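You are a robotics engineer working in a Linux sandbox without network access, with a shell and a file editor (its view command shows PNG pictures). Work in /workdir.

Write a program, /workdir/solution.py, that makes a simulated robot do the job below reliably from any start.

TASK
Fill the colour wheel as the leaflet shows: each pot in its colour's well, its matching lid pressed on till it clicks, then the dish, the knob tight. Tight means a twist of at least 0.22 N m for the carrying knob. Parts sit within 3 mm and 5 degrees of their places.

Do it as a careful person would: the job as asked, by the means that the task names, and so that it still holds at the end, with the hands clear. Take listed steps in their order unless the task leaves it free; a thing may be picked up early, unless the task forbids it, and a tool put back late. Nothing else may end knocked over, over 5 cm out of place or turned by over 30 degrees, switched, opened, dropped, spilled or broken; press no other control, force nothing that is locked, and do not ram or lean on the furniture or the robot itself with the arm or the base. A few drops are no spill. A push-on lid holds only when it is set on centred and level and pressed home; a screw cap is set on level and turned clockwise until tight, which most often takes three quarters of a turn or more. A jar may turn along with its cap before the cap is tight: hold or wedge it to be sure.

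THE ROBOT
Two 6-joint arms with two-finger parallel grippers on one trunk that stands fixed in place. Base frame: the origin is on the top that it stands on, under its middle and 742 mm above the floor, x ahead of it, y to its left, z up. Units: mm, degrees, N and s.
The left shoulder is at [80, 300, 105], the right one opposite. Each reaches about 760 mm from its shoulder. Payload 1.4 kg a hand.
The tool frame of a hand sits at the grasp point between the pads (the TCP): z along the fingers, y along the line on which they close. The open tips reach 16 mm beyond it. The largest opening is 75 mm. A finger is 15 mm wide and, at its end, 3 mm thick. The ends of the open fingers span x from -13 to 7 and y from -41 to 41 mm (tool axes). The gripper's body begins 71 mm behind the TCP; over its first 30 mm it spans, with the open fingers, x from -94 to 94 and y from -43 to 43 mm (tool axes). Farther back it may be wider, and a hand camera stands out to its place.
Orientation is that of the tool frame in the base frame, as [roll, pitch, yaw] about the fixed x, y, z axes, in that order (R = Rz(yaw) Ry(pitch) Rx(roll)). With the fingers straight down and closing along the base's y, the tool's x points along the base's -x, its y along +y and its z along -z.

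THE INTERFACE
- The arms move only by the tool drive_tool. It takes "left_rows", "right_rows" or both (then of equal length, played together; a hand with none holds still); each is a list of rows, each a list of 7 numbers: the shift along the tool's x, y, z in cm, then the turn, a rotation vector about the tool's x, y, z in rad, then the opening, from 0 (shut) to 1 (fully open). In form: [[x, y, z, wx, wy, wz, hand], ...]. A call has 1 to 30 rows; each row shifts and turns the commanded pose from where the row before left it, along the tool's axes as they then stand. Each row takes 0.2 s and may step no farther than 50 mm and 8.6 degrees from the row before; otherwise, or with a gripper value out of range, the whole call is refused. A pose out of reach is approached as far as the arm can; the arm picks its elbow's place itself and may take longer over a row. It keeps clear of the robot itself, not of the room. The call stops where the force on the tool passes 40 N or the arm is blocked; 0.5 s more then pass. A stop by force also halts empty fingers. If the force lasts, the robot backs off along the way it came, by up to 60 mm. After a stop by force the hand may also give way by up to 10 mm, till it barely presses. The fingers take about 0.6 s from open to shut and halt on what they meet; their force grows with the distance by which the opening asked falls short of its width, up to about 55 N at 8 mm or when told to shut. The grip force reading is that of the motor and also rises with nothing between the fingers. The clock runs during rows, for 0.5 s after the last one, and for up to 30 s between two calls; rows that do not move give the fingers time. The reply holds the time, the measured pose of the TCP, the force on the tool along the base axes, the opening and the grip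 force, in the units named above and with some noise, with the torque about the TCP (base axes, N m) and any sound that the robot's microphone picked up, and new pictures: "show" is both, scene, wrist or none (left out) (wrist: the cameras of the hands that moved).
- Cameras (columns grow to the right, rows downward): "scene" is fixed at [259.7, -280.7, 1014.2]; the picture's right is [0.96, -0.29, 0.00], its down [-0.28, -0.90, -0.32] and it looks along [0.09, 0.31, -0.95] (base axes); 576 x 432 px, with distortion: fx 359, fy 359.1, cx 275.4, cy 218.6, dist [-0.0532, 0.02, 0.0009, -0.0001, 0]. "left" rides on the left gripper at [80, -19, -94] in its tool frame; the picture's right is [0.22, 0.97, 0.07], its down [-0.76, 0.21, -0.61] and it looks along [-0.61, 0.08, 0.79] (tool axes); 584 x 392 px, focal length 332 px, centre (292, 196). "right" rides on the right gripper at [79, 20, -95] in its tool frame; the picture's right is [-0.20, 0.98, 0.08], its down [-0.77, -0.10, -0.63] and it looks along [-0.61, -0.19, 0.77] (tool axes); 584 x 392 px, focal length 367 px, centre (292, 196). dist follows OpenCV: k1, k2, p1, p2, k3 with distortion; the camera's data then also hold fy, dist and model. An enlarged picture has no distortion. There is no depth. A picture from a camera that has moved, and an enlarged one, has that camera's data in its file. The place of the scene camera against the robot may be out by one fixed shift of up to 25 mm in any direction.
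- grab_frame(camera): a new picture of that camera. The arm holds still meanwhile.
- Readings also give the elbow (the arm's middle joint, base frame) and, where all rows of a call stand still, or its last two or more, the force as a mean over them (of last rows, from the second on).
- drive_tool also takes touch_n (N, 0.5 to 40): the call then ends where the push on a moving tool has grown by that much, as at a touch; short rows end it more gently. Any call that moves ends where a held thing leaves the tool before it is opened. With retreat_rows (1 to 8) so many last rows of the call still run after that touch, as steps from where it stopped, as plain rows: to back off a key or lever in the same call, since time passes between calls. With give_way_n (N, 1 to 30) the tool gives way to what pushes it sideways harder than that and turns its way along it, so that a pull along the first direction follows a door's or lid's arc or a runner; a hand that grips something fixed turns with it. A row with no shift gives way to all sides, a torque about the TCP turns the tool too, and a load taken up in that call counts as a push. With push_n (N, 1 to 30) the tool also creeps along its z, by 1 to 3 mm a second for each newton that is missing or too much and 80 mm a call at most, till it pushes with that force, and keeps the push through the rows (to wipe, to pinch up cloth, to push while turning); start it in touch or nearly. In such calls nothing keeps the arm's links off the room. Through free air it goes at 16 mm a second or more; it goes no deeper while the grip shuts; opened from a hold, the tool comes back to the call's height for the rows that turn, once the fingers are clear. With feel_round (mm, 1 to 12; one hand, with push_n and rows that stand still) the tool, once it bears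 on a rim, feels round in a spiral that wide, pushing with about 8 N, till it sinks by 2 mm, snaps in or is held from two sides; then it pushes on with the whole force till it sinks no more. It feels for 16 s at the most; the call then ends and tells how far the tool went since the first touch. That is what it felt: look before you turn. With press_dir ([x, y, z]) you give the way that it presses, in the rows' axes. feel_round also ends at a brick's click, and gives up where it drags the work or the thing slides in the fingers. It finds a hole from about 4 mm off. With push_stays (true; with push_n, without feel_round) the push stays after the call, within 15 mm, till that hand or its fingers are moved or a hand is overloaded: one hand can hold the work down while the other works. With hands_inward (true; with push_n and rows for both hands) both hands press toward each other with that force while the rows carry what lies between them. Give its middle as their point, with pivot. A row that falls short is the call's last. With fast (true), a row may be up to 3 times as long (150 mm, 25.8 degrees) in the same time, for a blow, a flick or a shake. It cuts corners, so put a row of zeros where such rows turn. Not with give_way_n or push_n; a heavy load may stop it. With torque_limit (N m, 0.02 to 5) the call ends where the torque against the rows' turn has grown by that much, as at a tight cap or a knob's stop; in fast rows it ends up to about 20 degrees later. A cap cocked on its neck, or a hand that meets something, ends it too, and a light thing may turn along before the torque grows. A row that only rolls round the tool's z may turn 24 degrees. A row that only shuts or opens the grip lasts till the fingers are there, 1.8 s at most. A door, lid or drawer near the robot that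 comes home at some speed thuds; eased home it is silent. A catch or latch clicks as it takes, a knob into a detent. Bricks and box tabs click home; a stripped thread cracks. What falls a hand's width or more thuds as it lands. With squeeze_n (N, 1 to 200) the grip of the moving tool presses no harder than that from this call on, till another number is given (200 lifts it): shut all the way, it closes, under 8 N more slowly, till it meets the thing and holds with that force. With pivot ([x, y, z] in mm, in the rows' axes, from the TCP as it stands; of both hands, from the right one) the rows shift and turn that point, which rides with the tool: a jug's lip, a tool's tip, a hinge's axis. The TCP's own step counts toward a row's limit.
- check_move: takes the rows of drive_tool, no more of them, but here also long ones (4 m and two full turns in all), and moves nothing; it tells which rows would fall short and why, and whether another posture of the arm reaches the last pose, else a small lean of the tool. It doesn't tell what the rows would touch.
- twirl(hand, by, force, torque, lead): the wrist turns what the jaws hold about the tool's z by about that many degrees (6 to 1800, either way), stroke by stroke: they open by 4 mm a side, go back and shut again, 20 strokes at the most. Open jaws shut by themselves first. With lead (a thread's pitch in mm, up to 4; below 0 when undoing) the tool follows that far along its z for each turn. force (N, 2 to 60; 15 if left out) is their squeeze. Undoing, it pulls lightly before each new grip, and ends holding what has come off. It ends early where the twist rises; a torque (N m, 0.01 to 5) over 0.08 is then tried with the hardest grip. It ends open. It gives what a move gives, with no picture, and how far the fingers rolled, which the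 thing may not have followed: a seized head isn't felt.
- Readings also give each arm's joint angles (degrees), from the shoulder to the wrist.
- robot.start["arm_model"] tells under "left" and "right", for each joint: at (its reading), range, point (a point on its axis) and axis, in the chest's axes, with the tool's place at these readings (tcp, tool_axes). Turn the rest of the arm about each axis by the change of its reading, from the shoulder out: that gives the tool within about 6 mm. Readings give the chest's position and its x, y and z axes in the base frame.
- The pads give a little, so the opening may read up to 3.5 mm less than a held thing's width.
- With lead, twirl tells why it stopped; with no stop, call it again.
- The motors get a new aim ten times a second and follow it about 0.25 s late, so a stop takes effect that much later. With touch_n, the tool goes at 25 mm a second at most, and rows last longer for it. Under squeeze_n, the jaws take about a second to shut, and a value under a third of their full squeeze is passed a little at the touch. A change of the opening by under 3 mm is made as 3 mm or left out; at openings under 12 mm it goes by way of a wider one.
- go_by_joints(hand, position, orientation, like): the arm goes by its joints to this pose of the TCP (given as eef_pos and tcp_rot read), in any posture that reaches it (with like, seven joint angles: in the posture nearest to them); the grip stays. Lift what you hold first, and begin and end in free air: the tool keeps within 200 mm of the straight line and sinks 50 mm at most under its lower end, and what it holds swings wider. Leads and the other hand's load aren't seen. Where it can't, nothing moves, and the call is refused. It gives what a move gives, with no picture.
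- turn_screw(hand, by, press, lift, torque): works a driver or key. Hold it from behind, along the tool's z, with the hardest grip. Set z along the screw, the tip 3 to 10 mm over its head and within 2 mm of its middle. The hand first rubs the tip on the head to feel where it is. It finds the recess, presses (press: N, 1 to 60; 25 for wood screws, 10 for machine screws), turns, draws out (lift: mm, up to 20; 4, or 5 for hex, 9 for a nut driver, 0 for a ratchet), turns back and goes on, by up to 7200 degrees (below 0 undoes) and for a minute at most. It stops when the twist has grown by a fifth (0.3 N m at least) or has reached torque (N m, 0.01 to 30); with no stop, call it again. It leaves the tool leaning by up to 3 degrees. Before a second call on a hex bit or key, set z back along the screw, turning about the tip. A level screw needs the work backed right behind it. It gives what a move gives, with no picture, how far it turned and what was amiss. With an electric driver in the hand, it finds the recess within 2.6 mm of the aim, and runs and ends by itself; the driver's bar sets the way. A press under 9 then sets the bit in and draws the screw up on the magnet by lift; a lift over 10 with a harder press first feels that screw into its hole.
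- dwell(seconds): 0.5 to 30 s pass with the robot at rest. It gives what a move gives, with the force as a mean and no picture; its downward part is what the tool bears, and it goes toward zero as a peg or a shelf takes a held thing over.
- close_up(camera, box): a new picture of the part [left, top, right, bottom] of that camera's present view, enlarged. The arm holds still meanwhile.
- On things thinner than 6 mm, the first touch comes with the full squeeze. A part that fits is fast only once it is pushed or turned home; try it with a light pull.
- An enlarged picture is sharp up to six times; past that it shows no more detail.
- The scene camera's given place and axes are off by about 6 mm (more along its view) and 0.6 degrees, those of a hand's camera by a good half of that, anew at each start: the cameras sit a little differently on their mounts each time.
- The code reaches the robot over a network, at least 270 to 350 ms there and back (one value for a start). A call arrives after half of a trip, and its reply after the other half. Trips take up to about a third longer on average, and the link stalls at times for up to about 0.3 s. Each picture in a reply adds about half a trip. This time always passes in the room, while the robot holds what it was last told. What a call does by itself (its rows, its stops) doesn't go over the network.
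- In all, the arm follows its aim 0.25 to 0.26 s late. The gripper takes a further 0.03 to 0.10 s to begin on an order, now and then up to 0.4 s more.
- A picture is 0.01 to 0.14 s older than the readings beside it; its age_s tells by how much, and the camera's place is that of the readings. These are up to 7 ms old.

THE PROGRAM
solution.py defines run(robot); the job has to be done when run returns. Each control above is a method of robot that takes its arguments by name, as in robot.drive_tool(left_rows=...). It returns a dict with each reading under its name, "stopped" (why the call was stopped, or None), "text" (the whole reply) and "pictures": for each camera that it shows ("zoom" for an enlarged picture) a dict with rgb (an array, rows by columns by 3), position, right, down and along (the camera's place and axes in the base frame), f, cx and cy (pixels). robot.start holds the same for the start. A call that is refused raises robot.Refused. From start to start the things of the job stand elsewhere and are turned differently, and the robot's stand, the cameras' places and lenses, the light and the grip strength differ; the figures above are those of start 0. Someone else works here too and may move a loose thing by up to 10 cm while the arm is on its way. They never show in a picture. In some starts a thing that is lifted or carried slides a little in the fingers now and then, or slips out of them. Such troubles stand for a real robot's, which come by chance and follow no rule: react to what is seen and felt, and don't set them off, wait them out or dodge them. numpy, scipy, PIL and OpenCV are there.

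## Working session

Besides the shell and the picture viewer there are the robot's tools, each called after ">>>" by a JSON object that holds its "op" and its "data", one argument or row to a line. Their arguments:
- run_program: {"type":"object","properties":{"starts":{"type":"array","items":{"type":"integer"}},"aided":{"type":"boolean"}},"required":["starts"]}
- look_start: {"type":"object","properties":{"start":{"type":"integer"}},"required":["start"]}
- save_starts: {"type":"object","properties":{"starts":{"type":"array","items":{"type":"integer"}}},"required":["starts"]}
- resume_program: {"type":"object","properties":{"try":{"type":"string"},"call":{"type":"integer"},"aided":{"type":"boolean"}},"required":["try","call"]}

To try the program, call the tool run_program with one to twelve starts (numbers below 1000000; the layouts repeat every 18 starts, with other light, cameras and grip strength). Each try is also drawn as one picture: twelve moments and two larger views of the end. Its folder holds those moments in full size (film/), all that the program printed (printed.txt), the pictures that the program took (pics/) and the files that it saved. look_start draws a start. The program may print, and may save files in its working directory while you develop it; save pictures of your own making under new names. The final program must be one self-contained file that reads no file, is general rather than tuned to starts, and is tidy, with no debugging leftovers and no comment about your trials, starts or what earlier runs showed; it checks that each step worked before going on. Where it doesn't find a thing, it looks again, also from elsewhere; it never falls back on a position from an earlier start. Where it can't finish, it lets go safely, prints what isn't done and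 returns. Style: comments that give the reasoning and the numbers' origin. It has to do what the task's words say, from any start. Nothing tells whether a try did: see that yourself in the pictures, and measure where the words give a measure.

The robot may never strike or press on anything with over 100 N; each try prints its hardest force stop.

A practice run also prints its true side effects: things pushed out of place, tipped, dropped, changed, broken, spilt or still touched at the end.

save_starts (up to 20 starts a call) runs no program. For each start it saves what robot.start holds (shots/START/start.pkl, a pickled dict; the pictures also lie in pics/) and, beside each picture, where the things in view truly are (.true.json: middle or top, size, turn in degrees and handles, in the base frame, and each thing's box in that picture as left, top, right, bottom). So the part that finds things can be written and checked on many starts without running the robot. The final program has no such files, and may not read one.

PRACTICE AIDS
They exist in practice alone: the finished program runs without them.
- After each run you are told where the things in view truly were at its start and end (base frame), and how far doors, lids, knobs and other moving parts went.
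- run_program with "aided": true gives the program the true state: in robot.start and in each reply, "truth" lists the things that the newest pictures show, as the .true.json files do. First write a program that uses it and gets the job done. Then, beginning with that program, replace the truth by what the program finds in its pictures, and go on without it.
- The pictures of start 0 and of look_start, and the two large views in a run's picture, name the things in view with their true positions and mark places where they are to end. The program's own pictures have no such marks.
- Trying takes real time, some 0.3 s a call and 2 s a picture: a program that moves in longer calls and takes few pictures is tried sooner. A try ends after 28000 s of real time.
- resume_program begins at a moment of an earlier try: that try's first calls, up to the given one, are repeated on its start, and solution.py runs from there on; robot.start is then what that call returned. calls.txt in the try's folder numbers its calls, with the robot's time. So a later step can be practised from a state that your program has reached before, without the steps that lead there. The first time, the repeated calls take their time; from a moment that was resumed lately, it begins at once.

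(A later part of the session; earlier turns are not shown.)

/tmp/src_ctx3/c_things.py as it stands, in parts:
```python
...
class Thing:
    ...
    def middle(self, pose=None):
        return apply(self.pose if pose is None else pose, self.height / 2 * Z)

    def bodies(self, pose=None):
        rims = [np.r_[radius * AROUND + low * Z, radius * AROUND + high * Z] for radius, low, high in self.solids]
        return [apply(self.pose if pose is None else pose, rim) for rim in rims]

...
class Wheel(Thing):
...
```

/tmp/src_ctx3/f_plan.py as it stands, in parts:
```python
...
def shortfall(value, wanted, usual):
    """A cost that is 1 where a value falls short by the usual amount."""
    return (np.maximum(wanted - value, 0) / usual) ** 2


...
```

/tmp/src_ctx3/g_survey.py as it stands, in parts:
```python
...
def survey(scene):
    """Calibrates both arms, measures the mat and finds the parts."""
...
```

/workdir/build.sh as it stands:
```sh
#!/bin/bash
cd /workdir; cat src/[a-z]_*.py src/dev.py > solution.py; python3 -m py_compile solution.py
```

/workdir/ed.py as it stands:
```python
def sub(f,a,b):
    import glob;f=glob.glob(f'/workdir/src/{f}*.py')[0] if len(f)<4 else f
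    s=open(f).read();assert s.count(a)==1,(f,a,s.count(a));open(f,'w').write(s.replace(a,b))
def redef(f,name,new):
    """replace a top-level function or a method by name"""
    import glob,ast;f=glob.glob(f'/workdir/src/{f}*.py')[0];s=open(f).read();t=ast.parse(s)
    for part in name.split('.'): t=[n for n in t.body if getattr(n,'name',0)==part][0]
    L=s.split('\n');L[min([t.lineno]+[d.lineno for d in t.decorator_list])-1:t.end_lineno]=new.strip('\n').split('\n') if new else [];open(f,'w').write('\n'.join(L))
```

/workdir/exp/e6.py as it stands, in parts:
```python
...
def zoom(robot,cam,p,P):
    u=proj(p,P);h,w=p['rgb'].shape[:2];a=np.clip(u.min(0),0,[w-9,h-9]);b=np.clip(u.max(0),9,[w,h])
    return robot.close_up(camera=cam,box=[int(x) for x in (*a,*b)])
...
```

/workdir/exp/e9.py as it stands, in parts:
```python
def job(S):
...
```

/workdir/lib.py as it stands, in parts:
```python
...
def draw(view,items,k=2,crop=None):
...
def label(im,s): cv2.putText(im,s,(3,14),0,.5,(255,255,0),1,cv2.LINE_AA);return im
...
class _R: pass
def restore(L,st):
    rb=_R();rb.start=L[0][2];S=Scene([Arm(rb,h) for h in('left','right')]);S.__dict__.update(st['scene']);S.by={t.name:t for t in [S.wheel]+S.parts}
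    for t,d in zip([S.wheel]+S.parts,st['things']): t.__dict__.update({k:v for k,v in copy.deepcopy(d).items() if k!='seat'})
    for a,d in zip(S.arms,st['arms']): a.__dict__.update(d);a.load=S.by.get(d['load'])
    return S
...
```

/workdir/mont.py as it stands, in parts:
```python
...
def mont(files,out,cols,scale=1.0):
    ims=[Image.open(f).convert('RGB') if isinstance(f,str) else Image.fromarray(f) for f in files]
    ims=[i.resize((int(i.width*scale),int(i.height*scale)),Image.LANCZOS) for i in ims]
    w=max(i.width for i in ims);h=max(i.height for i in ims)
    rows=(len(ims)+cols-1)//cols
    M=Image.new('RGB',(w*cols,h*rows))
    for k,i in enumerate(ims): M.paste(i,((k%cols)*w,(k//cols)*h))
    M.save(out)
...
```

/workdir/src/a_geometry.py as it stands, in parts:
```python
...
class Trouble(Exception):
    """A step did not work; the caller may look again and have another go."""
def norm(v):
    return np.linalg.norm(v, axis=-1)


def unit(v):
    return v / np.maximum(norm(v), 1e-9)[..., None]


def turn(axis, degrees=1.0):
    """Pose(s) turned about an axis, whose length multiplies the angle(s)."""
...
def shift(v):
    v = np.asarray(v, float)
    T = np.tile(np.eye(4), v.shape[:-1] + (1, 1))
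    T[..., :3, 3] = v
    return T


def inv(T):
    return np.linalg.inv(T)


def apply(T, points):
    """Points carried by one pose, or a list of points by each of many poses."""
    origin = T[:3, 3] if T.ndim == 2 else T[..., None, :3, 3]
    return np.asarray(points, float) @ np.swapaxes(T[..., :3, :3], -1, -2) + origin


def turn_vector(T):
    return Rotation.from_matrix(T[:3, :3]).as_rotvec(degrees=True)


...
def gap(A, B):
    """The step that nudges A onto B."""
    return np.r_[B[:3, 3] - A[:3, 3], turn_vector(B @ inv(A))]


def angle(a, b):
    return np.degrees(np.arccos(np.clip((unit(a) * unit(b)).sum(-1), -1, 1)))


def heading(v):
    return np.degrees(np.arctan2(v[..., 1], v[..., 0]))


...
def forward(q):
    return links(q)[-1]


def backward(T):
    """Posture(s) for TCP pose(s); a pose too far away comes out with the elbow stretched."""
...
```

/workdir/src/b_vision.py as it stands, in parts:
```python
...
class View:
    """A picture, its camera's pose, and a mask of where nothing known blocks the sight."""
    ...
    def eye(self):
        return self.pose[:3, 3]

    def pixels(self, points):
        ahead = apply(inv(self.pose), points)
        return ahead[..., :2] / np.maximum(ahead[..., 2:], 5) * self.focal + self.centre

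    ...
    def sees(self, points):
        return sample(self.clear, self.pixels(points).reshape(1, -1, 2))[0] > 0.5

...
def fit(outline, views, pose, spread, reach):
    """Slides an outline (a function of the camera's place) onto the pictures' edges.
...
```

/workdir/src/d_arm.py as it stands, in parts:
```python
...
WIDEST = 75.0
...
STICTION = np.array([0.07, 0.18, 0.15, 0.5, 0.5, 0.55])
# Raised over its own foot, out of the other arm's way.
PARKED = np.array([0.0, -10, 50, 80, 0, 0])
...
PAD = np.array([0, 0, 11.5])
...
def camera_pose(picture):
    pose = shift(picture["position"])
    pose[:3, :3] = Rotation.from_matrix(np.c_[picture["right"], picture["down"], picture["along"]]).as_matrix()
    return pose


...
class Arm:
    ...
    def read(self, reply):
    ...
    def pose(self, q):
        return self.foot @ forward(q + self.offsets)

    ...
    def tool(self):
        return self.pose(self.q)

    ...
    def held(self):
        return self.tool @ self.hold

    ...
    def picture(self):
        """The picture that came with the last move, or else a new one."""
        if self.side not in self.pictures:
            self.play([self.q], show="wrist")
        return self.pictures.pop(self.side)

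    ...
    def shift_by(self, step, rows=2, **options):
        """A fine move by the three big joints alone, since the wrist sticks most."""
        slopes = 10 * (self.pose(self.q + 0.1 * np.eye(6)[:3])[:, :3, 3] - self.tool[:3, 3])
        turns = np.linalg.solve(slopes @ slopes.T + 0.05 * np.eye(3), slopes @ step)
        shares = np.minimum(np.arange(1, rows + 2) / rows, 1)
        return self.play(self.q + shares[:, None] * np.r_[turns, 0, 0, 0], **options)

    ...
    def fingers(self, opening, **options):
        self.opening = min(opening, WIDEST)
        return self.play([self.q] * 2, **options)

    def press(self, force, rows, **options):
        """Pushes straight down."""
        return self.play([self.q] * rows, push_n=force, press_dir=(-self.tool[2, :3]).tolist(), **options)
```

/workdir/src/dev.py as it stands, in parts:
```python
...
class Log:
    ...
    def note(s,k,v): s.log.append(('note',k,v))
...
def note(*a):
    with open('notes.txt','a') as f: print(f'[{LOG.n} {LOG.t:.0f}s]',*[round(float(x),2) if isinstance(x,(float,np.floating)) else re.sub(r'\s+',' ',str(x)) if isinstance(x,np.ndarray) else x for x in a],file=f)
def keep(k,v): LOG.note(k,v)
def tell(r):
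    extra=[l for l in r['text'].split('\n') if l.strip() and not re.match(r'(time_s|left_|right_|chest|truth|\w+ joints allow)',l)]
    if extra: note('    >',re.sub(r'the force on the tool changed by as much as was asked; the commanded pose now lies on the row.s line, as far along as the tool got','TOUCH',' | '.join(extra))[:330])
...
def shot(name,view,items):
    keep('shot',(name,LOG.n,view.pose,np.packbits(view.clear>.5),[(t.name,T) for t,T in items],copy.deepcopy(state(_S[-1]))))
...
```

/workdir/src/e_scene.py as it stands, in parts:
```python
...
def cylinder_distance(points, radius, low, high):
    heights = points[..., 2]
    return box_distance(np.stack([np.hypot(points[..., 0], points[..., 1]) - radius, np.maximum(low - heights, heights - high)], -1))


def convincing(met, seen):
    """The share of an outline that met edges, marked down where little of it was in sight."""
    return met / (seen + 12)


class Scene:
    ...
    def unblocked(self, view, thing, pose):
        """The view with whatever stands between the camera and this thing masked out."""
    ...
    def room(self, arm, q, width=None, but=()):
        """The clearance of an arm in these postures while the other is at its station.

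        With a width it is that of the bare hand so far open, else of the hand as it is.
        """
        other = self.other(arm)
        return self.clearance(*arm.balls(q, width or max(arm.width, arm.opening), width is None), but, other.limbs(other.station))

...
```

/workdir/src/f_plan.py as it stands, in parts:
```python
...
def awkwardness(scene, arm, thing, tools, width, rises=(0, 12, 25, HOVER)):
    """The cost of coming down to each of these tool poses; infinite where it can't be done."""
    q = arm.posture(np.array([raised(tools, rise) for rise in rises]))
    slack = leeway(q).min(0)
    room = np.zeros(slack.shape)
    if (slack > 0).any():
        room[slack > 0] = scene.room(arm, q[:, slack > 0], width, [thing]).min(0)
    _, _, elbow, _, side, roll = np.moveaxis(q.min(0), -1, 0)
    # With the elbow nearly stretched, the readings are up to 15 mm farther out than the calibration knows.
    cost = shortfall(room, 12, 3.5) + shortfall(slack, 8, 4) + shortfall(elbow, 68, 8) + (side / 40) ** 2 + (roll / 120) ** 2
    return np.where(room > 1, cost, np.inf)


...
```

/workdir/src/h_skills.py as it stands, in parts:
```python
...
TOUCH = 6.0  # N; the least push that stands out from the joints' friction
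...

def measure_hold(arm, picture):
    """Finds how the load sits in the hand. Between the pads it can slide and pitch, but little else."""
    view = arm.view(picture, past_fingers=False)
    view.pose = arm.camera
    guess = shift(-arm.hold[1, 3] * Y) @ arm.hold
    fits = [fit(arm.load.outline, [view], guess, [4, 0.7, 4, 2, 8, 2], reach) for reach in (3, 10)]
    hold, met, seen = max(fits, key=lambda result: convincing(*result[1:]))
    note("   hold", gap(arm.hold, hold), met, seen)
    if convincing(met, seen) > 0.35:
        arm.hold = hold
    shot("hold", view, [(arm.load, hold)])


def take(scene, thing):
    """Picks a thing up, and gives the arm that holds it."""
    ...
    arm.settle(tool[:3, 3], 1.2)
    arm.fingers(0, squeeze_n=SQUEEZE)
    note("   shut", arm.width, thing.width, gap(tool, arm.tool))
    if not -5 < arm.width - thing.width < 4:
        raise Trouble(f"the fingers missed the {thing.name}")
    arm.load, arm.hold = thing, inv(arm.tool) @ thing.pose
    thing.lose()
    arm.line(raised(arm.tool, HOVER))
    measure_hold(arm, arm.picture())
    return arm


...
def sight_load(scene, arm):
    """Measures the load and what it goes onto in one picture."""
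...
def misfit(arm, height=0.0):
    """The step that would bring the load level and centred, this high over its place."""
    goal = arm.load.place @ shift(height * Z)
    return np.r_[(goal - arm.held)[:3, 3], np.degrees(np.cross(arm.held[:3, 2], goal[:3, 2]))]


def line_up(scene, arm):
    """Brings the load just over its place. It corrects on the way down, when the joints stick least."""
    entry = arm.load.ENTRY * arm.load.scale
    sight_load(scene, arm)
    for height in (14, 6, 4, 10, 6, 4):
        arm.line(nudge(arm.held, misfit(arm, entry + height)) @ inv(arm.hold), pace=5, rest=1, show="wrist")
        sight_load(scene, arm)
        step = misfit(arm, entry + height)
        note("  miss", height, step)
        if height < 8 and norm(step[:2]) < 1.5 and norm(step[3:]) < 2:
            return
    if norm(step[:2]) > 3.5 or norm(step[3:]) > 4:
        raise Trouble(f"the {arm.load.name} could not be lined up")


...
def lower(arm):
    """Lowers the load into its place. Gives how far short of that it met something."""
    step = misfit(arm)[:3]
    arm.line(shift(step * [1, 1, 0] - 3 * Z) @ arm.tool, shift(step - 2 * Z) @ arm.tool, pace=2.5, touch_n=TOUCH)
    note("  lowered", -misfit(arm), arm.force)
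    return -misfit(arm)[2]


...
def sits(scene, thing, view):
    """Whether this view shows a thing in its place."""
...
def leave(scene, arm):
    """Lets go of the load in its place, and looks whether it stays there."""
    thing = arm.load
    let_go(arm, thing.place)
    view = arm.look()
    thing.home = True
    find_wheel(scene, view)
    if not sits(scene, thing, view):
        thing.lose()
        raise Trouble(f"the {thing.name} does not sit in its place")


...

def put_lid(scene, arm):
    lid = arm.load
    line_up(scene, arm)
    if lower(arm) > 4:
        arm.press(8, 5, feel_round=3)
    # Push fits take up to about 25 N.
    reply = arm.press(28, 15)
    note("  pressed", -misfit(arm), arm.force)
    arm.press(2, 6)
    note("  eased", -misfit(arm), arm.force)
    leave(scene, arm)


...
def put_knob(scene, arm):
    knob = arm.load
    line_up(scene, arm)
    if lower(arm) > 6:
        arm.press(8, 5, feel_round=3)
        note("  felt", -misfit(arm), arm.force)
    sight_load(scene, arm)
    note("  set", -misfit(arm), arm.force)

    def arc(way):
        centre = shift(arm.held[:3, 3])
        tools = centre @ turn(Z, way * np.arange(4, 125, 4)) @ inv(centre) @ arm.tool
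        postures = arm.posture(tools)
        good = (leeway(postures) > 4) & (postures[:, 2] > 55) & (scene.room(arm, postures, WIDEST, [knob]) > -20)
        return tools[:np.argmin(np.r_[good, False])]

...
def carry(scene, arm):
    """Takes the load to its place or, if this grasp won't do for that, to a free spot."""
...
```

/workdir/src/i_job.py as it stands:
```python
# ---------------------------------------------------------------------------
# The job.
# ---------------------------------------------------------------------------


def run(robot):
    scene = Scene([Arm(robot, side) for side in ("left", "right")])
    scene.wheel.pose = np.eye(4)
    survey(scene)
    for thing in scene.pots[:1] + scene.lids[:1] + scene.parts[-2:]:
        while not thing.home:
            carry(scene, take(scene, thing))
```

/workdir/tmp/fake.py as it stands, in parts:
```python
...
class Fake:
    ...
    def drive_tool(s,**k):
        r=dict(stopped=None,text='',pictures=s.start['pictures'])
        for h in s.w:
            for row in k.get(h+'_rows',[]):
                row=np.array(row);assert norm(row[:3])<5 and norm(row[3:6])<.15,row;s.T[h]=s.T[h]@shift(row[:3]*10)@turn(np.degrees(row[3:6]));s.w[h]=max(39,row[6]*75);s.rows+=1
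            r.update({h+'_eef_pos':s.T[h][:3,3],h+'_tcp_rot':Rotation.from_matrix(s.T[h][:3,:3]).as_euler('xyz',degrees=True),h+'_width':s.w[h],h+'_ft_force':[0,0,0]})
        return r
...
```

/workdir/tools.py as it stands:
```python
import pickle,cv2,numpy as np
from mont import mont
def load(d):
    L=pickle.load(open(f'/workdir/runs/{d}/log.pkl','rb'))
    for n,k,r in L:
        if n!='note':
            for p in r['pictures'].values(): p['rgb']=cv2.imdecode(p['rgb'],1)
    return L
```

View /workdir/tmp/a.png

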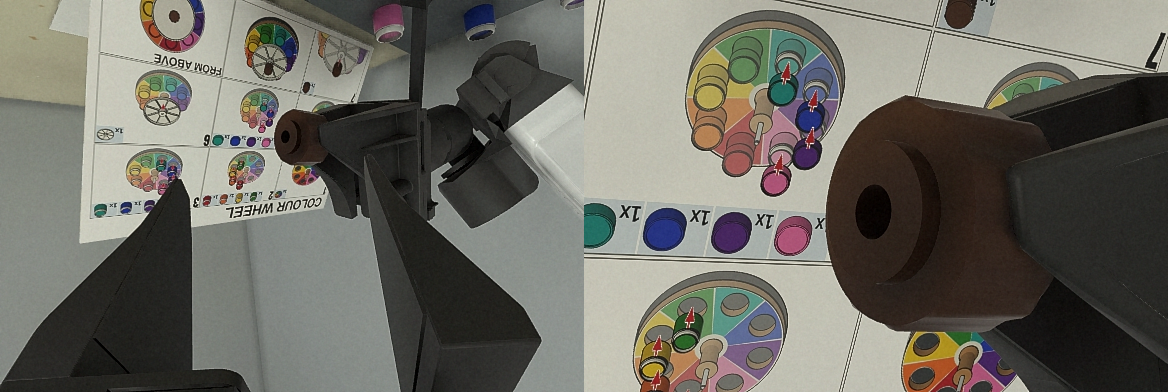

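```bash
cd /workdir && cat > tmp/ed2.py <<'E'
from ed import *
redef('d_','Arm.play','''
    def send(self, aims, **options):
        """Takes the commanded posture from the first of these through the others, one a row."""
        poses = forward(aims)
        rows = [np.r_[step[:3, 3] / 10, np.radians(turn_vector(step)), self.opening / WIDEST].tolist()
                for step in inv(poses[:-1]) @ poses[1:]]
        for first in range(0, len(rows), 30):
            reply = self.read(self.robot.drive_tool(**{self.side + "_rows": rows[first:first + 30]}, **options))
            tell(reply)
            if self.load and self.width < self.load.width - 10:
                lost, self.load = self.load, None
                lost.last_seen = self.tool[:3, 3]
                raise Trouble(f"the {lost.name} slipped out")
            if reply["stopped"]:
                break
        return reply

    def play(self, postures, **options):
        """Drives through these postures. Gives the last reply."""
        aims, before = [self.q + self.lag], self.q
        for q in postures:
            # Leading each joint by its friction makes a long move end within about 2 mm.
            self.lag = np.clip(self.lag + 0.1 * (q - before), -STICTION, STICTION)
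            aims.append(q + self.lag)
            before = q
        return self.send(aims, **options)
''')
sub('d_','''    def press(self''','''    def bear_down(self, force):
        """Presses down harder and harder until something snaps, then eases off. Tells whether it did.

        Left alone, the soft wrist would send up to half of the push sideways, so each joint
        is led by as much as it gives under a push that is plumb.
        """
        start = aim = self.q + self.lag
        rest, snapped = self.force, False
        for share in (0.3, 0.55, 0.75, 0.9, 1, 1, 1):
            slopes = 10 * (apply(self.pose(self.q + 0.1 * np.eye(6)), [PAD])[:, 0] - apply(self.tool, PAD))
            step = slopes @ np.clip(self.force - rest - share * force * Z, -10, 10) / STIFFNESS
            reply = self.send(aim + np.minimum(np.arange(6) / 3, 1)[:, None] * step)
            aim = aim + step
            note("   bear", self.force - rest, aim - self.q, gap(self.pose(start), self.tool))
            snapped = "snap" in reply["text"]
            if reply["stopped"]:
                return snapped  # after a stop the robot has eased off by itself
            if snapped:
                break
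        self.send(np.linspace(aim, start, 8))
        note("   eased", self.force - rest, gap(self.pose(start), self.tool))
        return snapped

    def press(self''')
sub('d_','''# Raised over''','''# Measured by pressing on the table: 450 N m / rad at the big joints, 11 at the wrist; here in N mm / degree^2.
STIFFNESS = np.array([137, 137, 137, 3.5, 3.5, 3.5])
# Raised over''')
redef('h_','measure_hold','''
def measure_hold(scene, arm, picture):
    """Finds how the load sits in the hand. Between the pads it can slide and pitch, but little else."""
    view = scene.unblocked(arm.view(picture, past_fingers=False), arm.load, arm.held)
    view.pose = arm.camera
    guess = shift(-arm.hold[1, 3] * Y) @ arm.hold
    fits = [fit(arm.load.outline, [view], guess, [4, 0.7, 4, 2, 8, 2], reach) for reach in (3, 10)]
    hold, met, seen = max(fits, key=lambda result: convincing(*result[1:]))
    note("   hold", gap(arm.hold, hold), met, seen)
    if convincing(met, seen) > 0.35 and view.sees(arm.load.bodies(hold)[0]).mean() > 0.6:
        arm.hold = hold
    shot("hold", view, [(arm.load, hold)])
''')
sub('h_','measure_hold(arm, arm.picture())','measure_hold(scene, arm, arm.picture())\n    zoom(arm, thing, arm.held)')
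sub('h_','measure_hold(arm, picture)\n','measure_hold(scene, arm, picture)\n')
sub('h_','''norm(step[3:]) < 2:
''','''norm(step[3:]) < 2:
            zoom(arm, arm.load, arm.held)
''')
sub('h_','''    if not sits(''','''    zoom(arm, thing, thing.place)
    if not sits(''')
redef('h_','put_lid','''
def put_lid(scene, arm):
    line_up(scene, arm)
    if lower(arm) > 4:
        arm.press(8, 5, feel_round=5)
        note("  felt", -misfit(arm), arm.force)
    arm.fingers(0, squeeze_n=200, show="wrist")
    sight_load(scene, arm)
    note("  set", -misfit(arm), arm.force)
    arm.bear_down(30)
    leave(scene, arm)
''')
sub('h_','''    if lower(arm) > 6:
        arm.press(8, 5, feel_round=3)''','''    if lower(arm) > 6:
        arm.press(8, 5, feel_round=6)''')
sub('h_','(postures[:, 2] > 55)','(postures[:, 2] > 50)')
sub('h_','''        return tools[:np.argmin(np.r_[good, False])]''','''        good[:3] = True
        return tools[:min(np.argmin(np.r_[good, False]), 28)]''')
sub('h_','way * np.arange(4, 125, 4)','way * 3.9 * np.arange(1, 31)')
sub('f_','''    return np.where(room > 1''','''    # The wheel's post shouldn't stand between the camera and the fingers.
    sight = apply(inv(scene.wheel.pose) @ tools, np.linspace(arm.camera[:3, 3], PAD, 8)[:5])
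    cost += shortfall(cylinder_distance(sight, 0, 0, Wheel.COLLAR + 10).min(-1), 34, 14)
    return np.where(room > 1''')
open('src/i_job.py','w').write('''
# ---------------------------------------------------------------------------
# The job.
# ---------------------------------------------------------------------------


def back_off(scene):
    """Raises a hand that is down among the things."""
    for arm in scene.arms:
        if scene.room(arm, arm.q[None])[0] < 20:
            if not arm.load:
                arm.fingers(max(arm.width + 8, 50))
            arm.shift_by(30 * Z, 6)


def bring_home(scene, thing):
    for _ in range(6):
        try:
            carry(scene, next((arm for arm in scene.arms if arm.load), None) or take(scene, thing))
        except Trouble as trouble:
            note("TROUBLE", trouble)
            back_off(scene)
        if thing.home:
            return
    raise Trouble(f"the {thing.name} is not in its place")


def run(robot):
    scene = Scene([Arm(robot, side) for side in ("left", "right")])
    scene.wheel.pose = np.eye(4)
    survey(scene)
    for thing in scene.pots[:6:2] + scene.lids[:6:2] + scene.parts[-2:]:
        bring_home(scene, thing)
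''')
open('src/dev.py','a').write('''def zoom(arm,thing,pose):
    c=View(LOG.start['pictures'][arm.side],arm.tool@arm.camera,1).pixels(thing.middle(pose)).round().astype(int).tolist()
    if not isinstance(thing,Dish): arm.robot.close_up(camera=arm.side,box=[c[0]-110,max(c[1]-110,0),c[0]+110,c[1]+85]);keep('zoom',(LOG.n,arm.side,thing.name,pose))
''')
E
./py tmp/ed2.py && ./build.sh
```

```text
(no output)
```

>>> {"op": "run_program", "data": {
  "starts": [24,10],
  "aided": true
}}

```text
start 24: the program ran to its end; ended at 1029 s after 390 calls; force stops 0; side effects: none; picture: runs/021_start24/film.png
truly, at the start (base frame, mm): red paint pot middle [315.0, 363.0, 23.0], turned -23.0 degrees; orange paint pot middle [234.0, 160.0, 23.0], turned 65.0 degrees; yellow paint pot middle [466.0, -81.0, 23.0], turned 89.0 degrees; green paint pot middle [337.0, 231.0, 23.0], turned 42.0 degrees; teal paint pot middle [314.0, 160.0, 23.0], turned -59.0 degrees; blue paint pot middle [470.0, 324.0, 23.0], turned -85.0 degrees; purple paint pot middle [130.0, 87.0, 11.0], turned -173.0 degrees; pink paint pot middle [239.0, 301.0, 23.0], turned 69.0 degrees; mixing dish middle [436.0, -284.0, 16.0], turned -147.0 degrees; red pot lid middle [178.0, -23.0, 11.0], turned -89.0 degrees; orange pot lid middle [170.0, -374.0, 8.0], turned 147.0 degrees; yellow pot lid middle [271.0, -337.0, 11.0], turned -101.0 degrees; green pot lid middle [350.0, -153.0, 11.0], turned 56.0 degrees; teal pot lid middle [269.0, -197.0, 11.0], turned 177.0 degrees; blue pot lid middle [239.0, -143.0, 11.0], turned -65.0 degrees; purple pot lid middle [185.0, -254.0, 11.0], turned -150.0 degrees
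truly, at the end (base frame, mm): red paint pot middle [420.0, 9.0, 39.0], turned -62.0 degrees; orange paint pot middle [234.0, 160.0, 23.0], turned 65.0 degrees; yellow paint pot middle [338.0, -72.0, 39.0], turned 95.0 degrees; green paint pot middle [337.0, 231.0, 23.0], turned 42.0 degrees; teal paint pot middle [257.0, 10.0, 39.0], turned -88.0 degrees; blue paint pot middle [470.0, 324.0, 23.0], turned -85.0 degrees; purple paint pot middle [130.0, 87.0, 11.0], turned -173.0 degrees; pink paint pot middle [239.0, 302.0, 23.0], turned 69.0 degrees; mixing dish middle [338.0, 11.0, 85.0], turned -95.0 degrees; red pot lid middle [420.0, 9.0, 58.0], turned -51.0 degrees; orange pot lid middle [169.0, -375.0, 8.0], turned 147.0 degrees; yellow pot lid middle [338.0, -72.0, 58.0], turned -47.0 degrees; green pot lid middle [350.0, -153.0, 11.0], turned 56.0 degrees; teal pot lid middle [257.0, 10.0, 58.0], turned -157.0 degrees; blue pot lid middle [239.0, -143.0, 11.0], turned -65.0 degrees; purple pot lid middle [185.0, -254.0, 11.0], turned -150.0 degrees
CRASH e(scene, thing)
    ~~~~~~~~~~^^^^^^^^^^^^^^
  File "solution.py", line 1562, in bring_home
    raise Trouble(f"the {thing.name} is not in its place")
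<run_path>.Trouble: the knob is not in its place

start 10: the program ran to its end; ended at 1303 s after 450 calls; force stops 0; side effects: none; picture: runs/021_start10/film.png
truly, at the start (base frame, mm): red paint pot middle [331.0, 268.0, 22.0], turned -77.0 degrees; orange paint pot middle [310.0, 305.0, 22.0], turned -178.0 degrees; yellow paint pot middle [592.0, 368.0, 22.0], turned 160.0 degrees; green paint pot middle [636.0, -65.0, 22.0], turned -78.0 degrees; teal paint pot middle [604.0, 297.0, 22.0], turned 24.0 degrees; purple paint pot middle [368.0, 451.0, 22.0], turned 110.0 degrees; pink paint pot middle [539.0, 365.0, 22.0], turned -172.0 degrees; mixing dish middle [589.0, -218.0, 16.0], turned -138.0 degrees; red pot lid middle [475.0, -73.0, 11.0], turned -83.0 degrees; green pot lid middle [314.0, -295.0, 7.0], turned 4.0 degrees; teal pot lid middle [388.0, -318.0, 11.0], turned -162.0 degrees; blue pot lid middle [325.0, 131.0, 11.0], turned 147.0 degrees; purple pot lid middle [325.0, 43.0, 11.0], turned 125.0 degrees; pink pot lid middle [447.0, -299.0, 11.0], turned 62.0 degrees; carrying knob middle [459.0, 387.0, 18.0], turned -76.0 degrees; wheel base middle [491.0, 71.0, 53.0], turned -87.0 degrees
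truly, at the end (base frame, mm): red paint pot middle [570.0, 75.0, 38.0], turned -89.0 degrees; orange paint pot middle [310.0, 305.0, 22.0], turned -178.0 degrees; yellow paint pot middle [495.0, -8.0, 38.0], turned 121.0 degrees; green paint pot middle [637.0, -65.0, 22.0], turned -78.0 degrees; blue paint pot middle [581.0, 436.0, 22.0], turned 62.0 degrees; purple paint pot middle [368.0, 451.0, 22.0], turned 110.0 degrees; pink paint pot middle [539.0, 365.0, 22.0], turned -172.0 degrees; mixing dish middle [589.0, -218.0, 16.0], turned -138.0 degrees; red pot lid middle [570.0, 75.0, 55.0], turned -102.0 degrees; orange pot lid middle [342.0, -80.0, 11.0], turned -40.0 degrees; yellow pot lid middle [495.0, -8.0, 55.0], turned -31.0 degrees; green pot lid middle [314.0, -295.0, 7.0], turned 4.0 degrees; teal pot lid middle [388.0, -318.0, 11.0], turned -162.0 degrees; blue pot lid middle [325.0, 130.0, 11.0], turned 147.0 degrees; pink pot lid middle [447.0, -299.0, 11.0], turned 62.0 degrees; carrying knob middle [459.0, 387.0, 18.0], turned -76.0 degrees
CRASH e, thing)
    ~~~~~~~~~~^^^^^^^^^^^^^^
  File "solution.py", line 1562, in bring_home
    raise Trouble(f"the {thing.name} is not in its place")
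<run_path>.Trouble: the yellow lid is not in its place
```

```bash
cd /workdir && cat > nv.sh <<'E'
#!/bin/bash
# brief notes: ./nv.sh run [from to]
awk -v a=${2:-0} -v b=${3:-99999} '/^\[/{n=substr($1,2)+0} n>=a&&n<=b' runs/$1/notes.txt | grep -v -E "${SKIP:-] +(hold|wheel|base|see|miss|down|plan|shut|fingers|mat|wall) |TOUCH|^ }" | sed -E 's/ +/ /g; s/ -?0\. ?\]/]/g; s/stopped in row [0-9]+ \([a-z]+ hand\): //; s/the [a-z]+ tool went since the first touch/went/; s/; the commanded pose is now the measured one//; s/ and bears again, or is held from two sides//' | cut -c1-170
E
chmod +x nv.sh; ./nv.sh 021_start24 0 275
```

```text
[65 211s] calibrated 0.57 scale 150.99 26 17
[67 244s] take red pot left [ 15. -9. 132. 37. -3. -14.] pitch 18.0 lean 0.0
[77 260s] put red pot final [-40. 35. 74. 51. 1.]
[83 275s] lowered [ 4.1 -3.5 11.8 -0.5 -1.2] [-3.7 3.8 -1.6]
[84 292s] > went: [-1.5, -4.2, 0.5]
[84 292s] felt [ 2.7 -8.4 11.6 -1.2 -4.6] [-1.1 1.3 8.6]
[85 293s] inserted [ 5.2 -7.2 13. -1.1 -4.9] [ 3.9 -1.5 6.8]
[85 293s] TROUBLE the red pot did not go in
[86 296s] put red pot final [-40. 34. 76. 49. 0.]
[92 306s] lowered [-1.1 0.6 0.6 0.4 0.9] [-0.4 0.7 0.6]
[93 307s] inserted [ 0.1 0.4 1.1 0.4 0.8] [-1. 0.3 1.2]
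[98 313s] check red pot [-0.7 0.5 0.9 0.1 0.2] 0.82 0.0
[101 326s] take yellow pot right [28. 33. 81. 46. 4.] pitch 18.0 lean 0.0
[109 338s] put yellow pot final [ 39. 11. 107. 42. 2. -4.]
[115 350s] lowered [-0.7 -0.1 0.3 0.2 -0.1] [-0.9 0.4 3.4]
[116 352s] inserted [ 0.8 -0.4 -0.1 0.2 -0.3] [-0.2 -0.1 3.4]
[121 358s] check yellow pot [-0.3 -0.6 0.5 -0.1 0.] 0.86 0.0
[124 370s] take teal pot left [-31. 5. 118. 44. -1. -9.] pitch 10.0 lean 0.0
[132 383s] put teal pot final [-58. 20. 97. 52. 1. -2.]
[138 395s] lowered [ 1. -2.9 5.3 -1. -0.3] [-1.3 2.2 -0.9]
[139 412s] > went: [-0.9, 1.6, 0.8]
[139 412s] felt [ 0.3 -1.2 5.3 -3.5 -1.6] [ 0. -0. 8.8]
[140 414s] inserted [ -0.1 0.8 15.5 -15.3 -11.8 0.1] [ 1.4 -4.5 8. ]
[140 414s] TROUBLE the teal pot did not go in
[141 416s] put teal pot [ 7. 337.] [ 10. 23. 101. 59. -1. -1.]
[149 439s] take teal pot left [ 9. 4. 119. 44. 2. 1.] pitch 10.0 lean 0.0
[156 450s] put teal pot final [-58. 18. 99. 51. 0. -2.]
[162 466s] lowered [-0.5 0.7 1.2 0.5 0.7] [-0.4 -0.1 3.2]
[163 467s] inserted [ 0.6 -0.3 0.3 0.6 -0.4] [-0.2 -0.1 2.6]
[168 473s] check teal pot [-1.2 1.1 1.4 0.8 0.5] 0.66 0.0
[170 479s] take red lid left [-72. 10. 116. 31. -2. -8.] pitch 18.0 lean 0.0
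[177 490s] put red lid final [-40. 35. 71. 54. 0.]
[184 505s] lowered [ 1. -0.2 5.5 -0.4 -1.1] [-4.2 2.9 -1.5]
[185 509s] > went: [1.4, -0.7, -5.8] | it sank
[185 509s] felt [ 3.1 -0.7 -1.7 -0.7 -1.7] [-1.1 0.7 7.5]
[186 510s] set [ 2.9 -1.9 -1.3 -0.7 -1.] [ 1. -0.6 5.4]
[187 512s] bear [-0.4 0.1 4. ] [-0.1 0.4 0.3 1.8 0. 0.5] [-1.1 2.2 -1.4 0.4 0.4 -0.4]
[188 514s] > heard: snap
[188 514s] bear [ 0.8 -1.2 8.5] [-0.1 0.9 0.4 4.4 -0.1 0.6] [-3.4 3.7 -3.7 0.8 1. -0.4]
[189 516s] eased [ 0. 0.1 -0.4] [-1.1 1.6 -1.1 0.5 0.4 -0.4]
[194 522s] check red lid [ 1.3 -0.8 -1.4 -0.7 -1.2] 0.56 0.0
[197 535s] take yellow lid right [-12. -10. 136. 42. 2. -6.] pitch 10.0 lean 0.0
[205 547s] put yellow lid final [39. 20. 92. 59. 2. -5.]
[211 560s] lowered [ 1.8 0.5 0.5 -0.6 -1.1] [1.1 0.5 1.3]
[212 561s] set [ 4. 1.8 1.1 5.3 -6.9 -0.1] [-0.8 -0.7 0.6]
[213 563s] bear [0.8 1. 3.2] [-0. 0.5 0.1 -0.5 -0.3 0.2] [-1.7 0.1 -0.3 0.1 0.3 -0.1]
[214 565s] bear [-1.6 -1.3 9.5] [ 0.1 0.6 0.3 -2.3 -0.2 0.1] [-1.3 0.7 -2.3 0.2 0.5 -0.2]
[215 567s] bear [ 0.8 0.3 16.6] [-0. 1. 0.5 -0.4 -0.1 0.1] [-2.5 0.3 -3.3 0.1 0.8 -0.1]
[216 568s] > heard: snap
[216 568s] bear [-0. -0.2 21.5] [-0.1 1.1 0.8 -2. -0.4 0.1] [-2.8 0.8 -4.7 -0.1 0.9]
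[217 571s] eased [ 2.8 2. -0.5] [-2. 0.2 -1.5 0.3 0.6 -0.2]
[222 577s] check yellow lid [ 1.6 0.8 -1.7 0.1 -1.3] 0.6 0
[224 583s] take teal lid right [ 25. -7. 133. 41. 4. 3.] pitch 10.0 lean 0.0
[232 595s] put teal lid final [58. 21. 91. 57. 2. -3.]
[238 608s] lowered [ 1. 1.4 0. -0.9 -1.] [1.4 1.3 3.6]
[239 610s] set [ 1.5 2.2 -1.4 0.1 0.8] [0.8 1. 3.1]
[240 612s] bear [-1.9 -2.8 2.1] [ 0.1 0.4 0.5 -0.8 -0.3] [-0.1 -0.7 1. -0. 0.3 -0.1]
[241 614s] bear [0.3 0.3 7.6] [ 0.1 0.6 0.9 2.6 -0.2 -0.1] [-1.6 -2.4 -0.3 -0.6 0.7]
[242 615s] > heard: snap
[242 615s] bear [-0.2 -0.1 15. ] [ 0.2 0.9 1. 1.8 -0.4 -0.1] [-0.5 -2.1 -1.8 -0.5 0.6 -0.1]
[243 618s] eased [-1.9 -3. -4.5] [-0.1 -0.3 0.5 0.1 0.2 -0.1]
[248 623s] check teal lid [ 1.1 1.5 -2.6 1.2 -0.1] 0.44 0
[250 630s] take dish right [ 1. 16. 106. 38. 1. -6.] pitch 18.0 lean 0.0
[256 641s] put dish final [47. 22. 82. 56. 3. -3.]
[258 647s] aside [-115.9 31.1] 0.46 1.37
[264 663s] lowered [-0. 0.6 33.1 -0. 0.1] [-3.4 -3.6 -3.5]
[265 681s] > went: [-0.5, 1.7, 0.0]
[265 681s] felt [-1.1 2.3 32. -2.1 -0.8] [-0.7 -1. 7.1]
[266 682s] inserted [-1.1 2.3 32.1 -2.2 -0.8] [-3.5 -5.2 7.3]
[266 682s] TROUBLE the dish did not go in
[267 684s] put dish final [48. 23. 80. 58. 2. -3.]
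[269 687s] aside [-115.9 31.1] 0.48 1.24
[274 704s] lowered [-1.1 -0.3 1.3 0.2 -0.2] [2.3 1.3 3.2]
[275 705s] inserted [-1.2 -0.3 1.3 0.3 -0.1] [1.8 2. 3.5]
```

```bash
cd /workdir && SKIP='] +(hold|wheel|plan)|TOUCH|^ ' ./nv.sh 021_start24 276 | head -30; echo; ./nv.sh 021_start10 | grep -v bear | head -70
```

```text
[279 711s] check dish [-0. -0. 0.1 -0.1 0.1] 0.84 0
[282 723s] see knob 0.53 [-2. 2.3 -1.2] at [134.1 174. 1.3] tilt 0.14
[282 723s] take knob left [-17. 28. 90. 41. -0. -3.] pitch 18.0 lean 0.0
[284 727s] down [-0.5 0.3 4.3 -0.1 -0.4]
[289 735s] shut 35.6 35.84 [ 1.3 0.5 0.5 -0. -0.3 -0.1]
[292 738s] put knob final [-48. 23. 77. 62. 2. -2.]
[294 744s] base [-0.1 0.1 0. -0.2 -0.1] 0.76
[295 746s] base [-0.1 0.1 0.1 -0.1 -0.] 0.79
[295 746s] miss 14 [ 1.5 -1.4 3.2 -0.9 -0.1]
[296 747s] base [-0.1 0.2 0.3 0.1 0.1] 0.74
[296 747s] miss 6 [-1. 0.4 -0.9 -0.1 0.1]
[298 750s] lowered [ 0.1 -0.7 9.5 -0.4 -0.6] [-3.2 3.2 -2.1]
[299 768s] > went: [-1.5, 0.2, -0.4]
[299 768s] felt [-1.2 0.2 7.9 -3.7 -4.4] [-0.2 0.3 9. ]
[300 769s] base [-0.2 0.2 0.4 0.2 0.1] 0.78
[300 769s] set [ 0.4 -0.7 9.9 -2.6 -3.8] [ 3. -3.5 8.4]
[301 774s] stroke 88 [ 5.9 0.3 -3. -0.2 0.3 -85.6] [ 1.5 -0.1 6.9 -3.3 2.3] [ 2.8 -2.6 6.3] [5.9 4.6 1.1] 35.3
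[302 775s] base [-0.2 0.2 0.5 0.2 0.1] 0.74
[302 775s] seen [ 1.4 0.1 6.6 -3.6 1.7 0.1]
[306 788s] TROUBLE the knob slipped out
[351 928s] TROUBLE the knob was not found
[390 1028s] TROUBLE the knob is out of the hands' reach
[390 1028s] TROUBLE the knob is out of the hands' reach
[390 1028s] TROUBLE the knob is out of the hands' reach
[390 1028s] TROUBLE the knob is out of the hands' reach
[390 1028s] Traceback (most recent call last):
<run_path>.Trouble: the knob is not in its place

[390 1028s] cpu 94.07

[69 232s] calibrated 0.74 scale 146.55 26 18
[71 263s] take red pot left [ 8. -11. 141. 26. -33. -47.] pitch 42.0 lean 0.0
[79 275s] put red pot final [-20. 45. 65. 37. -17. -22.]
[85 289s] lowered [ 6.2 -5.1 10.9 0.1 -0.1] [-5.2 1.9 -1.2]
[86 306s] > went: [-4.8, -6.1, -0.2]
[86 306s] felt [ 2.2 -12.1 9.3 -2. -5.8 0.1] [-0. 0.2 8.1]
[87 307s] inserted [ 3.2 -11. 13.7 -1.5 -5.8 0.1] [ 4.8 -2. 6.2]
[87 307s] TROUBLE the red pot did not go in
[88 310s] put red pot final [-19. 42. 72. 30. -19. -21.]
[98 327s] lowered [-0.8 0. 4.3 -0.3 0.9] [-4.4 1.2 -1.5]
[99 344s] > went: [-0.5, 2.1, -1.8]
[99 344s] felt [ 1.7 4.9 0.5 -4.5 -0.8] [-2.9 -0.2 8.3]
[100 345s] inserted [-0.3 0.1 2.3 -4.9 -1.] [ 1.2 -2.9 8.3]
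[106 353s] check red pot [-1.3 1.2 0.4 0. 0.1] 0.58 0.0
[108 359s] take yellow pot left [ 8. 43. 70. 37. -3. -4.] pitch 34.0 lean 0.0
[117 374s] put yellow pot final [-34. 41. 70. 39. -2. -3.]
[126 392s] lowered [-1.4 1.3 10.2 0.3 0.1] [-2. 0.1 -1.7]
[127 411s] > went: [-2.0, -0.1, -0.2]
[127 411s] felt [-3.5 -1.5 -0.8 -2.4 -5.2 0.1] [-1.1 0.8 7.8]
[128 412s] inserted [-0.3 -0. 1.1 -1.4 -4.3] [-0.1 1.4 5.2]
[134 420s] check yellow pot [-2.1 1. 0.9 -0.1 0.] 0.79 0.0
[136 426s] take teal pot left [-0. 44. 68. 37. 2. 3.] pitch 34.0 lean 0.0
[146 442s] put teal pot final [-32. 17. 107. 26. -3. -4.]
[156 462s] lowered [-0.4 -0.6 9.9 -0.1 -0.4] [-0.3 0.3 0.1]
[157 467s] > went: [-1.9, 1.3, -10.1] | it sank
[157 467s] felt [-2. 0.7 -0.5 -0.6 -1.] [-3.3 2.3 8.4]
[158 468s] inserted [-0.6 0.5 -0.2 -0.7 -0.7] [-1.6 1. 3.3]
[163 475s] check teal pot [-2.1 1.2 0.7 -0.3 0.] 0.69 0.0
[166 489s] take red lid right [28. 36. 79. 43. 10. 22.] pitch 18.0 lean 0.0
[176 505s] put red lid [ -60.2 -204.2] [24. 25. 98. 35. 1. -2.]
[185 531s] take red lid left [-46. 45. 74. 21. -9. -8.] pitch 42.0 lean 0.0
[192 541s] put red lid final [-19. 42. 67. 35. -20. -21.]
[199 555s] lowered [ 0.9 -0.4 1.2 -0.9 -1.3] [ 3.2 -0.8 0.2]
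[200 556s] set [ 1.1 -0.5 2.2 -0.9 -1.6] [-0.7 -0.3 -0.4]
[203 562s] > heard: snap
[204 564s] eased [ 5.5 -1.7 0.2] [-1.6 1.4 -1.8 0.4 0.4 0.5]
[209 571s] check red lid [ 0.5 -0.4 -0.3 -0.2 -0.3] 0.74 0.0
[212 584s] take yellow lid right [ 29. -11. 142. 10. 3. 2.] pitch 34.0 lean 0.0
[218 593s] put yellow lid final [35. 33. 78. 32. 0. -2.]
[224 606s] lowered [ 2.8 1.7 2.9 0.5 -0.8] [-2.1 -1.1 1.4]
[225 607s] set [ 3. 1.7 3. 0.8 -1.1] [-0.1 0.1 0.7]
[228 613s] > heard: snap
[229 615s] eased [2.9 1. 0.7] [-2.8 0.4 -2.1 -0.4 0.9 0.8]
[234 621s] check yellow lid [ 3.7 1.9 -2.7 0.8 -2.1] 0.65 0.0
[234 621s] TROUBLE the yellow lid does not sit in its place
[274 740s] TROUBLE the yellow lid was not found
[318 887s] TROUBLE the yellow lid was not found
[362 1032s] TROUBLE the yellow lid was not found
[406 1173s] TROUBLE the yellow lid was not found
[450 1303s] TROUBLE the yellow lid was not found
[450 1303s] Traceback (most recent call last):
<run_path>.Trouble: the yellow lid is not in its place

[450 1303s] cpu 71.87
```

```bash
cd /workdir && cat > tmp/s20.py <<'E'
from lib import *
def zooms(run):
    L=load(run);R={r['call']:r for n,k,r in L if n!='note'};ST={r[1]:r[2] for n,k,r in L if n=='note' and k=='state'}
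    for n,k,r in L:
        if n=='note' and k=='zoom':
            c,side,name,pose=r;S=restore(L,ST[c-1]);a=S.arms[side=='right'];p=R[c]['pictures']['zoom'];p0=R[c-1]['pictures'][side]
            v=View(p,a.tool@a.camera@inv(camera_pose(p0))@camera_pose(p),a.balance);v0=View(p0,a.tool@a.camera,a.balance)
            yield c,S,a,S.by[name],pose,v,v0,R[c-1]
if __name__=='__main__':
    o=[]
    for c,S,a,t,pose,v,v0,r in zooms(sys.argv[1]):
        if c in map(int,sys.argv[2:]):
            T,m,n=fit(t.outline,[v],pose,[4,4,4,2,2,2],3);print(c,t.name,gap(pose,T),m,n,v.rgb.shape,v.focal)
            o.append(label(draw(v,[(t,T)],1),str(c)))
    mont(o,'tmp/a.png',3)
E
./py tmp/s20.py 021_start24 82 97 183 193 210 221
```

```text
82 red pot [ 0.49 -0.17  0.09  0.07 -0.29 -0.01] 86 129 (392, 584, 3) 685.3
183 red lid [-0.62  0.3   0.53  0.33  0.18  0.  ] 52 56 (392, 584, 3) 685.3
210 yellow lid [-0.06 -0.11  0.18 -0.8  -0.14 -0.02] 43 56 (392, 584, 3) 618.4
```

View /workdir/tmp/a.png

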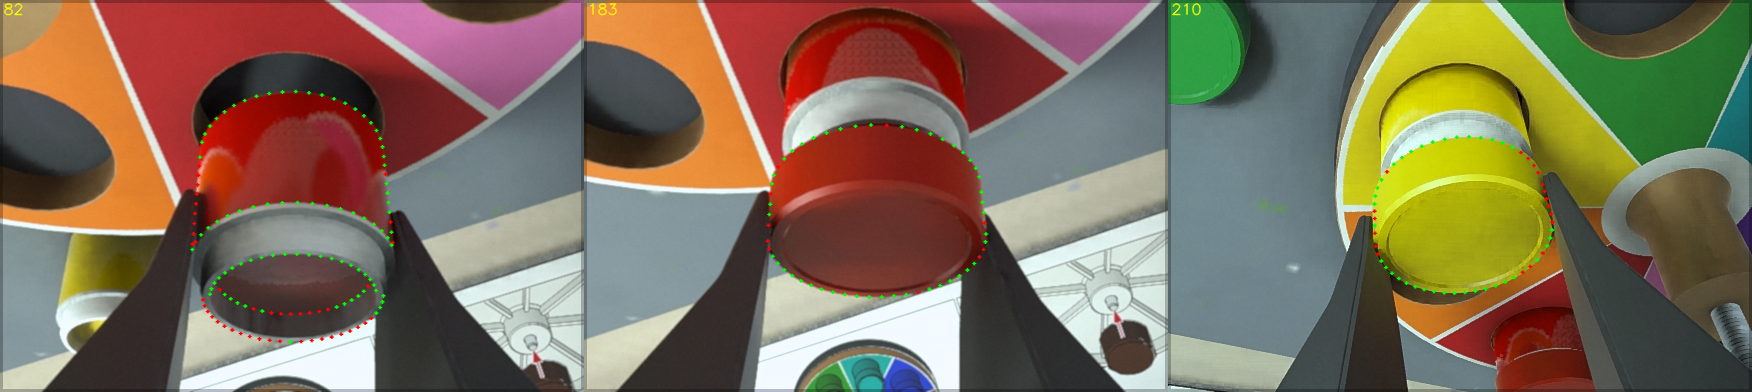

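```bash
cd /workdir && cat > tmp/s21.py <<'E'
from lib import *
# vision's load-vs-target offset against truth
def tname(n): return n.replace('paint ','').replace('pot lid','lid').replace('mixing ','').replace('carrying ','')
out={}
for run in sys.argv[1:]:
    L=load(run);R={r['call']:r for n,k,r in L if n!='note'};ST={r[1]:r[2] for n,k,r in L if n=='note' and k=='state'};known={}
    import re
    seen={r[1] for n,k,r in L if n=='note' and k=='shot' and r[0]=='wheel'}
    for c,r in R.items():
        now={tname(t['name']):t for t in r.get('truth',[])};known.update(now)
        if c not in seen or c not in ST: continue
        S=restore(L,ST[c]);a=[a for a in S.arms if a.side in r['pictures']][0];t=a.load
        if t is None or t.name not in now: continue
        b=t.base;bn='wheel base' if b is S.wheel else b.name
        if bn not in known: continue
        W=turn(Z,-heading(S.stand[:3,0]))[:3,:3]
        if 'wheel base' in known: W=turn(Z,known['wheel base']['yaw']+90)[:3,:3]
        true=(np.array(now[t.name]['centre'])-known[bn]['centre'])@W;vis=(t.middle(a.held)-b.middle())@S.wheel.pose[:3,:3]
        u=unit((a.held[:3,3]-(a.tool@a.camera)[:3,3])*[1,1,0]);e=vis-true
        out.setdefault((t.name.split()[-1],run,t.name,a.side,round(angle(a.tool[:3,0],Z)/8)*8-90),[]).append([e@u,e@np.cross(Z,u),e[2]])
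for k in sorted(out):
    if len(out[k])>2: print(k,len(out[k]),np.median(out[k],0),np.std(out[k],0))
E
./py tmp/s21.py 021_start24 021_start10
cat > tmp/s22.py <<'E'
from lib import *
def steps(run):
    L=[x for x in load(run) if x[0]!='note'];rb=_R();rb.start=L[0][2];A={h:Arm(rb,h) for h in('left','right')};C={h:forward(A[h].q) for h in A}
    for n,k,r in L[1:]:
        if n!='drive_tool': continue
        h='left' if 'left_rows' in k else 'right';a=A[h];q0=a.q;c0=backward(C[h]);path=[c0]
        for row in np.array(k[h+'_rows']): C[h]=C[h]@shift(row[:3]*10)@turn(np.degrees(row[3:6]));path.append(backward(C[h]))
        a.read(r);c=backward(C[h]);yield r['call'],h,q0,a.q,np.array(path),k,r
        if r['stopped'] or 'push_n' in k: C[h]=forward(a.q)
if __name__=='__main__':
  from lib import _R
  for call,h,q0,q,P,k,r in steps(sys.argv[1]):
    if any(int(x.split('-')[0])<=call<=int(x.split('-')[1]) for x in sys.argv[2:]): print(call,h[0],len(P)-1,'dc',(P[-1]-P[0])[:5],'dq',(q-q0)[:5],'e',(P[-1]-q)[:5],'STOP' if r['stopped'] else '')
else: from lib import _R
E
./py tmp/s22.py 021_start24 79-92 133-138
```

```text
('lid', '021_start10', 'red lid', 'left', 46) 5 [0.94 0.52 0.08] [0.67 0.14 0.21]
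('lid', '021_start24', 'red lid', 'left', 22) 5 [ 2.53 -0.25 -2.05] [0.66 0.11 0.54]
('lid', '021_start24', 'teal lid', 'right', 6) 4 [ 2.27 -0.06 -2.77] [0.35 0.28 0.31]
('lid', '021_start24', 'yellow lid', 'right', 6) 4 [ 2.64 -0.   -3.12] [0.24 0.31 0.13]
('pot', '021_start10', 'red pot', 'left', 38) 6 [-1.79  0.67  1.18] [0.87 0.29 0.62]
('pot', '021_start10', 'red pot', 'left', 46) 5 [-1.75  0.89  1.14] [1.89 0.44 0.81]
('pot', '021_start10', 'teal pot', 'left', 30) 5 [-2.76 -0.46  0.51] [0.52 0.33 0.28]
('pot', '021_start10', 'yellow pot', 'left', 30) 5 [-2.06 -0.4   0.21] [0.27 0.34 0.21]
79 l 1 dc [ 0.  0. -0.  0. -0.] dq [-0.01  0.02 -0.03  0.01  0.  ] e [-0.01  0.52 -0.78  0.54  0.35] 
80 l 4 dc [-0.77 -1.35  5.46 -4.94  0.74] dq [-0.82 -0.39  4.62 -3.81  0.84] e [ 0.04 -0.44  0.07 -0.59  0.25] 
81 l 2 dc [ 0.09 -1.42  2.83 -3.31 -0.34] dq [ 0.16 -1.55  3.07 -3.22 -0.16] e [-0.03 -0.31 -0.17 -0.68  0.07] 
83 l 9 dc [-0.11  0.51  3.86 -4.58  0.04] dq [-0.11  0.12  1.43 -2.65  0.06] e [-0.03  0.08  2.26 -2.61  0.05] STOP
84 l 5 dc [ 0. -0.  0. -0. -0.] dq [-1.39 -2.91  5.22 -5.33  2.12] e [ 1.39  2.91 -5.22  5.33 -2.12] 
85 l 1 dc [ 0.  0.  0.  0. -0.] dq [-0.01 -0.02  0.03 -0.01  0.  ] e [ 0.01  0.02 -0.03  0.01 -0.  ] 
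86 l 7 dc [ 0.02 -4.5   0.59  0.05 -0.04] dq [ 0.28 -3.37  0.03  2.59 -1.54] e [-0.26 -1.11  0.54 -2.53  1.5 ] 
87 l 4 dc [  1.22   6.42 -11.72  11.53  -1.64] dq [  1.01   5.37 -10.39  10.17  -1.15] e [-0.04 -0.07 -0.79 -1.17  1.  ] 
88 l 1 dc [ 0. -0. -0.  0. -0.] dq [ 0.13  0.2  -0.4   0.49 -0.35] e [-0.17 -0.27 -0.39 -1.66  1.35] 
89 l 5 dc [ 0.42  1.91  0.55 -2.14  0.4 ] dq [ 0.24  1.52  0.93 -1.54  0.17] e [ 0.01  0.12 -0.77 -2.26  1.58] 
90 l 3 dc [ 0.24 -0.4   2.88 -3.63  0.06] dq [ 0.25  0.14  2.49 -3.14 -0.02] e [-0.   -0.42 -0.38 -2.75  1.65] 
92 l 8 dc [-0.03  0.73  2.43 -3.44  0.  ] dq [-0.08  0.48  2.14 -2.32 -0.07] e [ 0.04 -0.17 -0.09 -3.87  1.73] 
133 l 9 dc [-26.67  16.61 -22.88   7.98   3.22] dq [-27.01  15.78 -22.57   7.59   1.92] e [-0.72  0.1   0.39 -2.44  2.12] 
134 l 1 dc [0. 0. 0. 0. 0.] dq [ 0.11  0.17 -0.24  0.27 -0.1 ] e [-0.83 -0.07  0.62 -2.7   2.21] 
135 l 5 dc [ 0.39 -1.71  6.24 -6.21 -0.9 ] dq [ 0.15 -1.29  5.94 -5.25 -0.11] e [-0.59 -0.49  0.93 -3.67  1.43] 
136 l 3 dc [ 0.35  0.39  1.07 -1.91 -0.82] dq [ 0.29 -0.02  1.4  -2.15 -0.72] e [-0.54 -0.08  0.6  -3.42  1.34] 
138 l 9 dc [ 0.07  0.95  3.42 -4.57 -0.02] dq [ 0.01  0.19  2.62 -3.5  -0.22] e [-0.47  0.68  1.39 -4.48  1.54] STOP
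```

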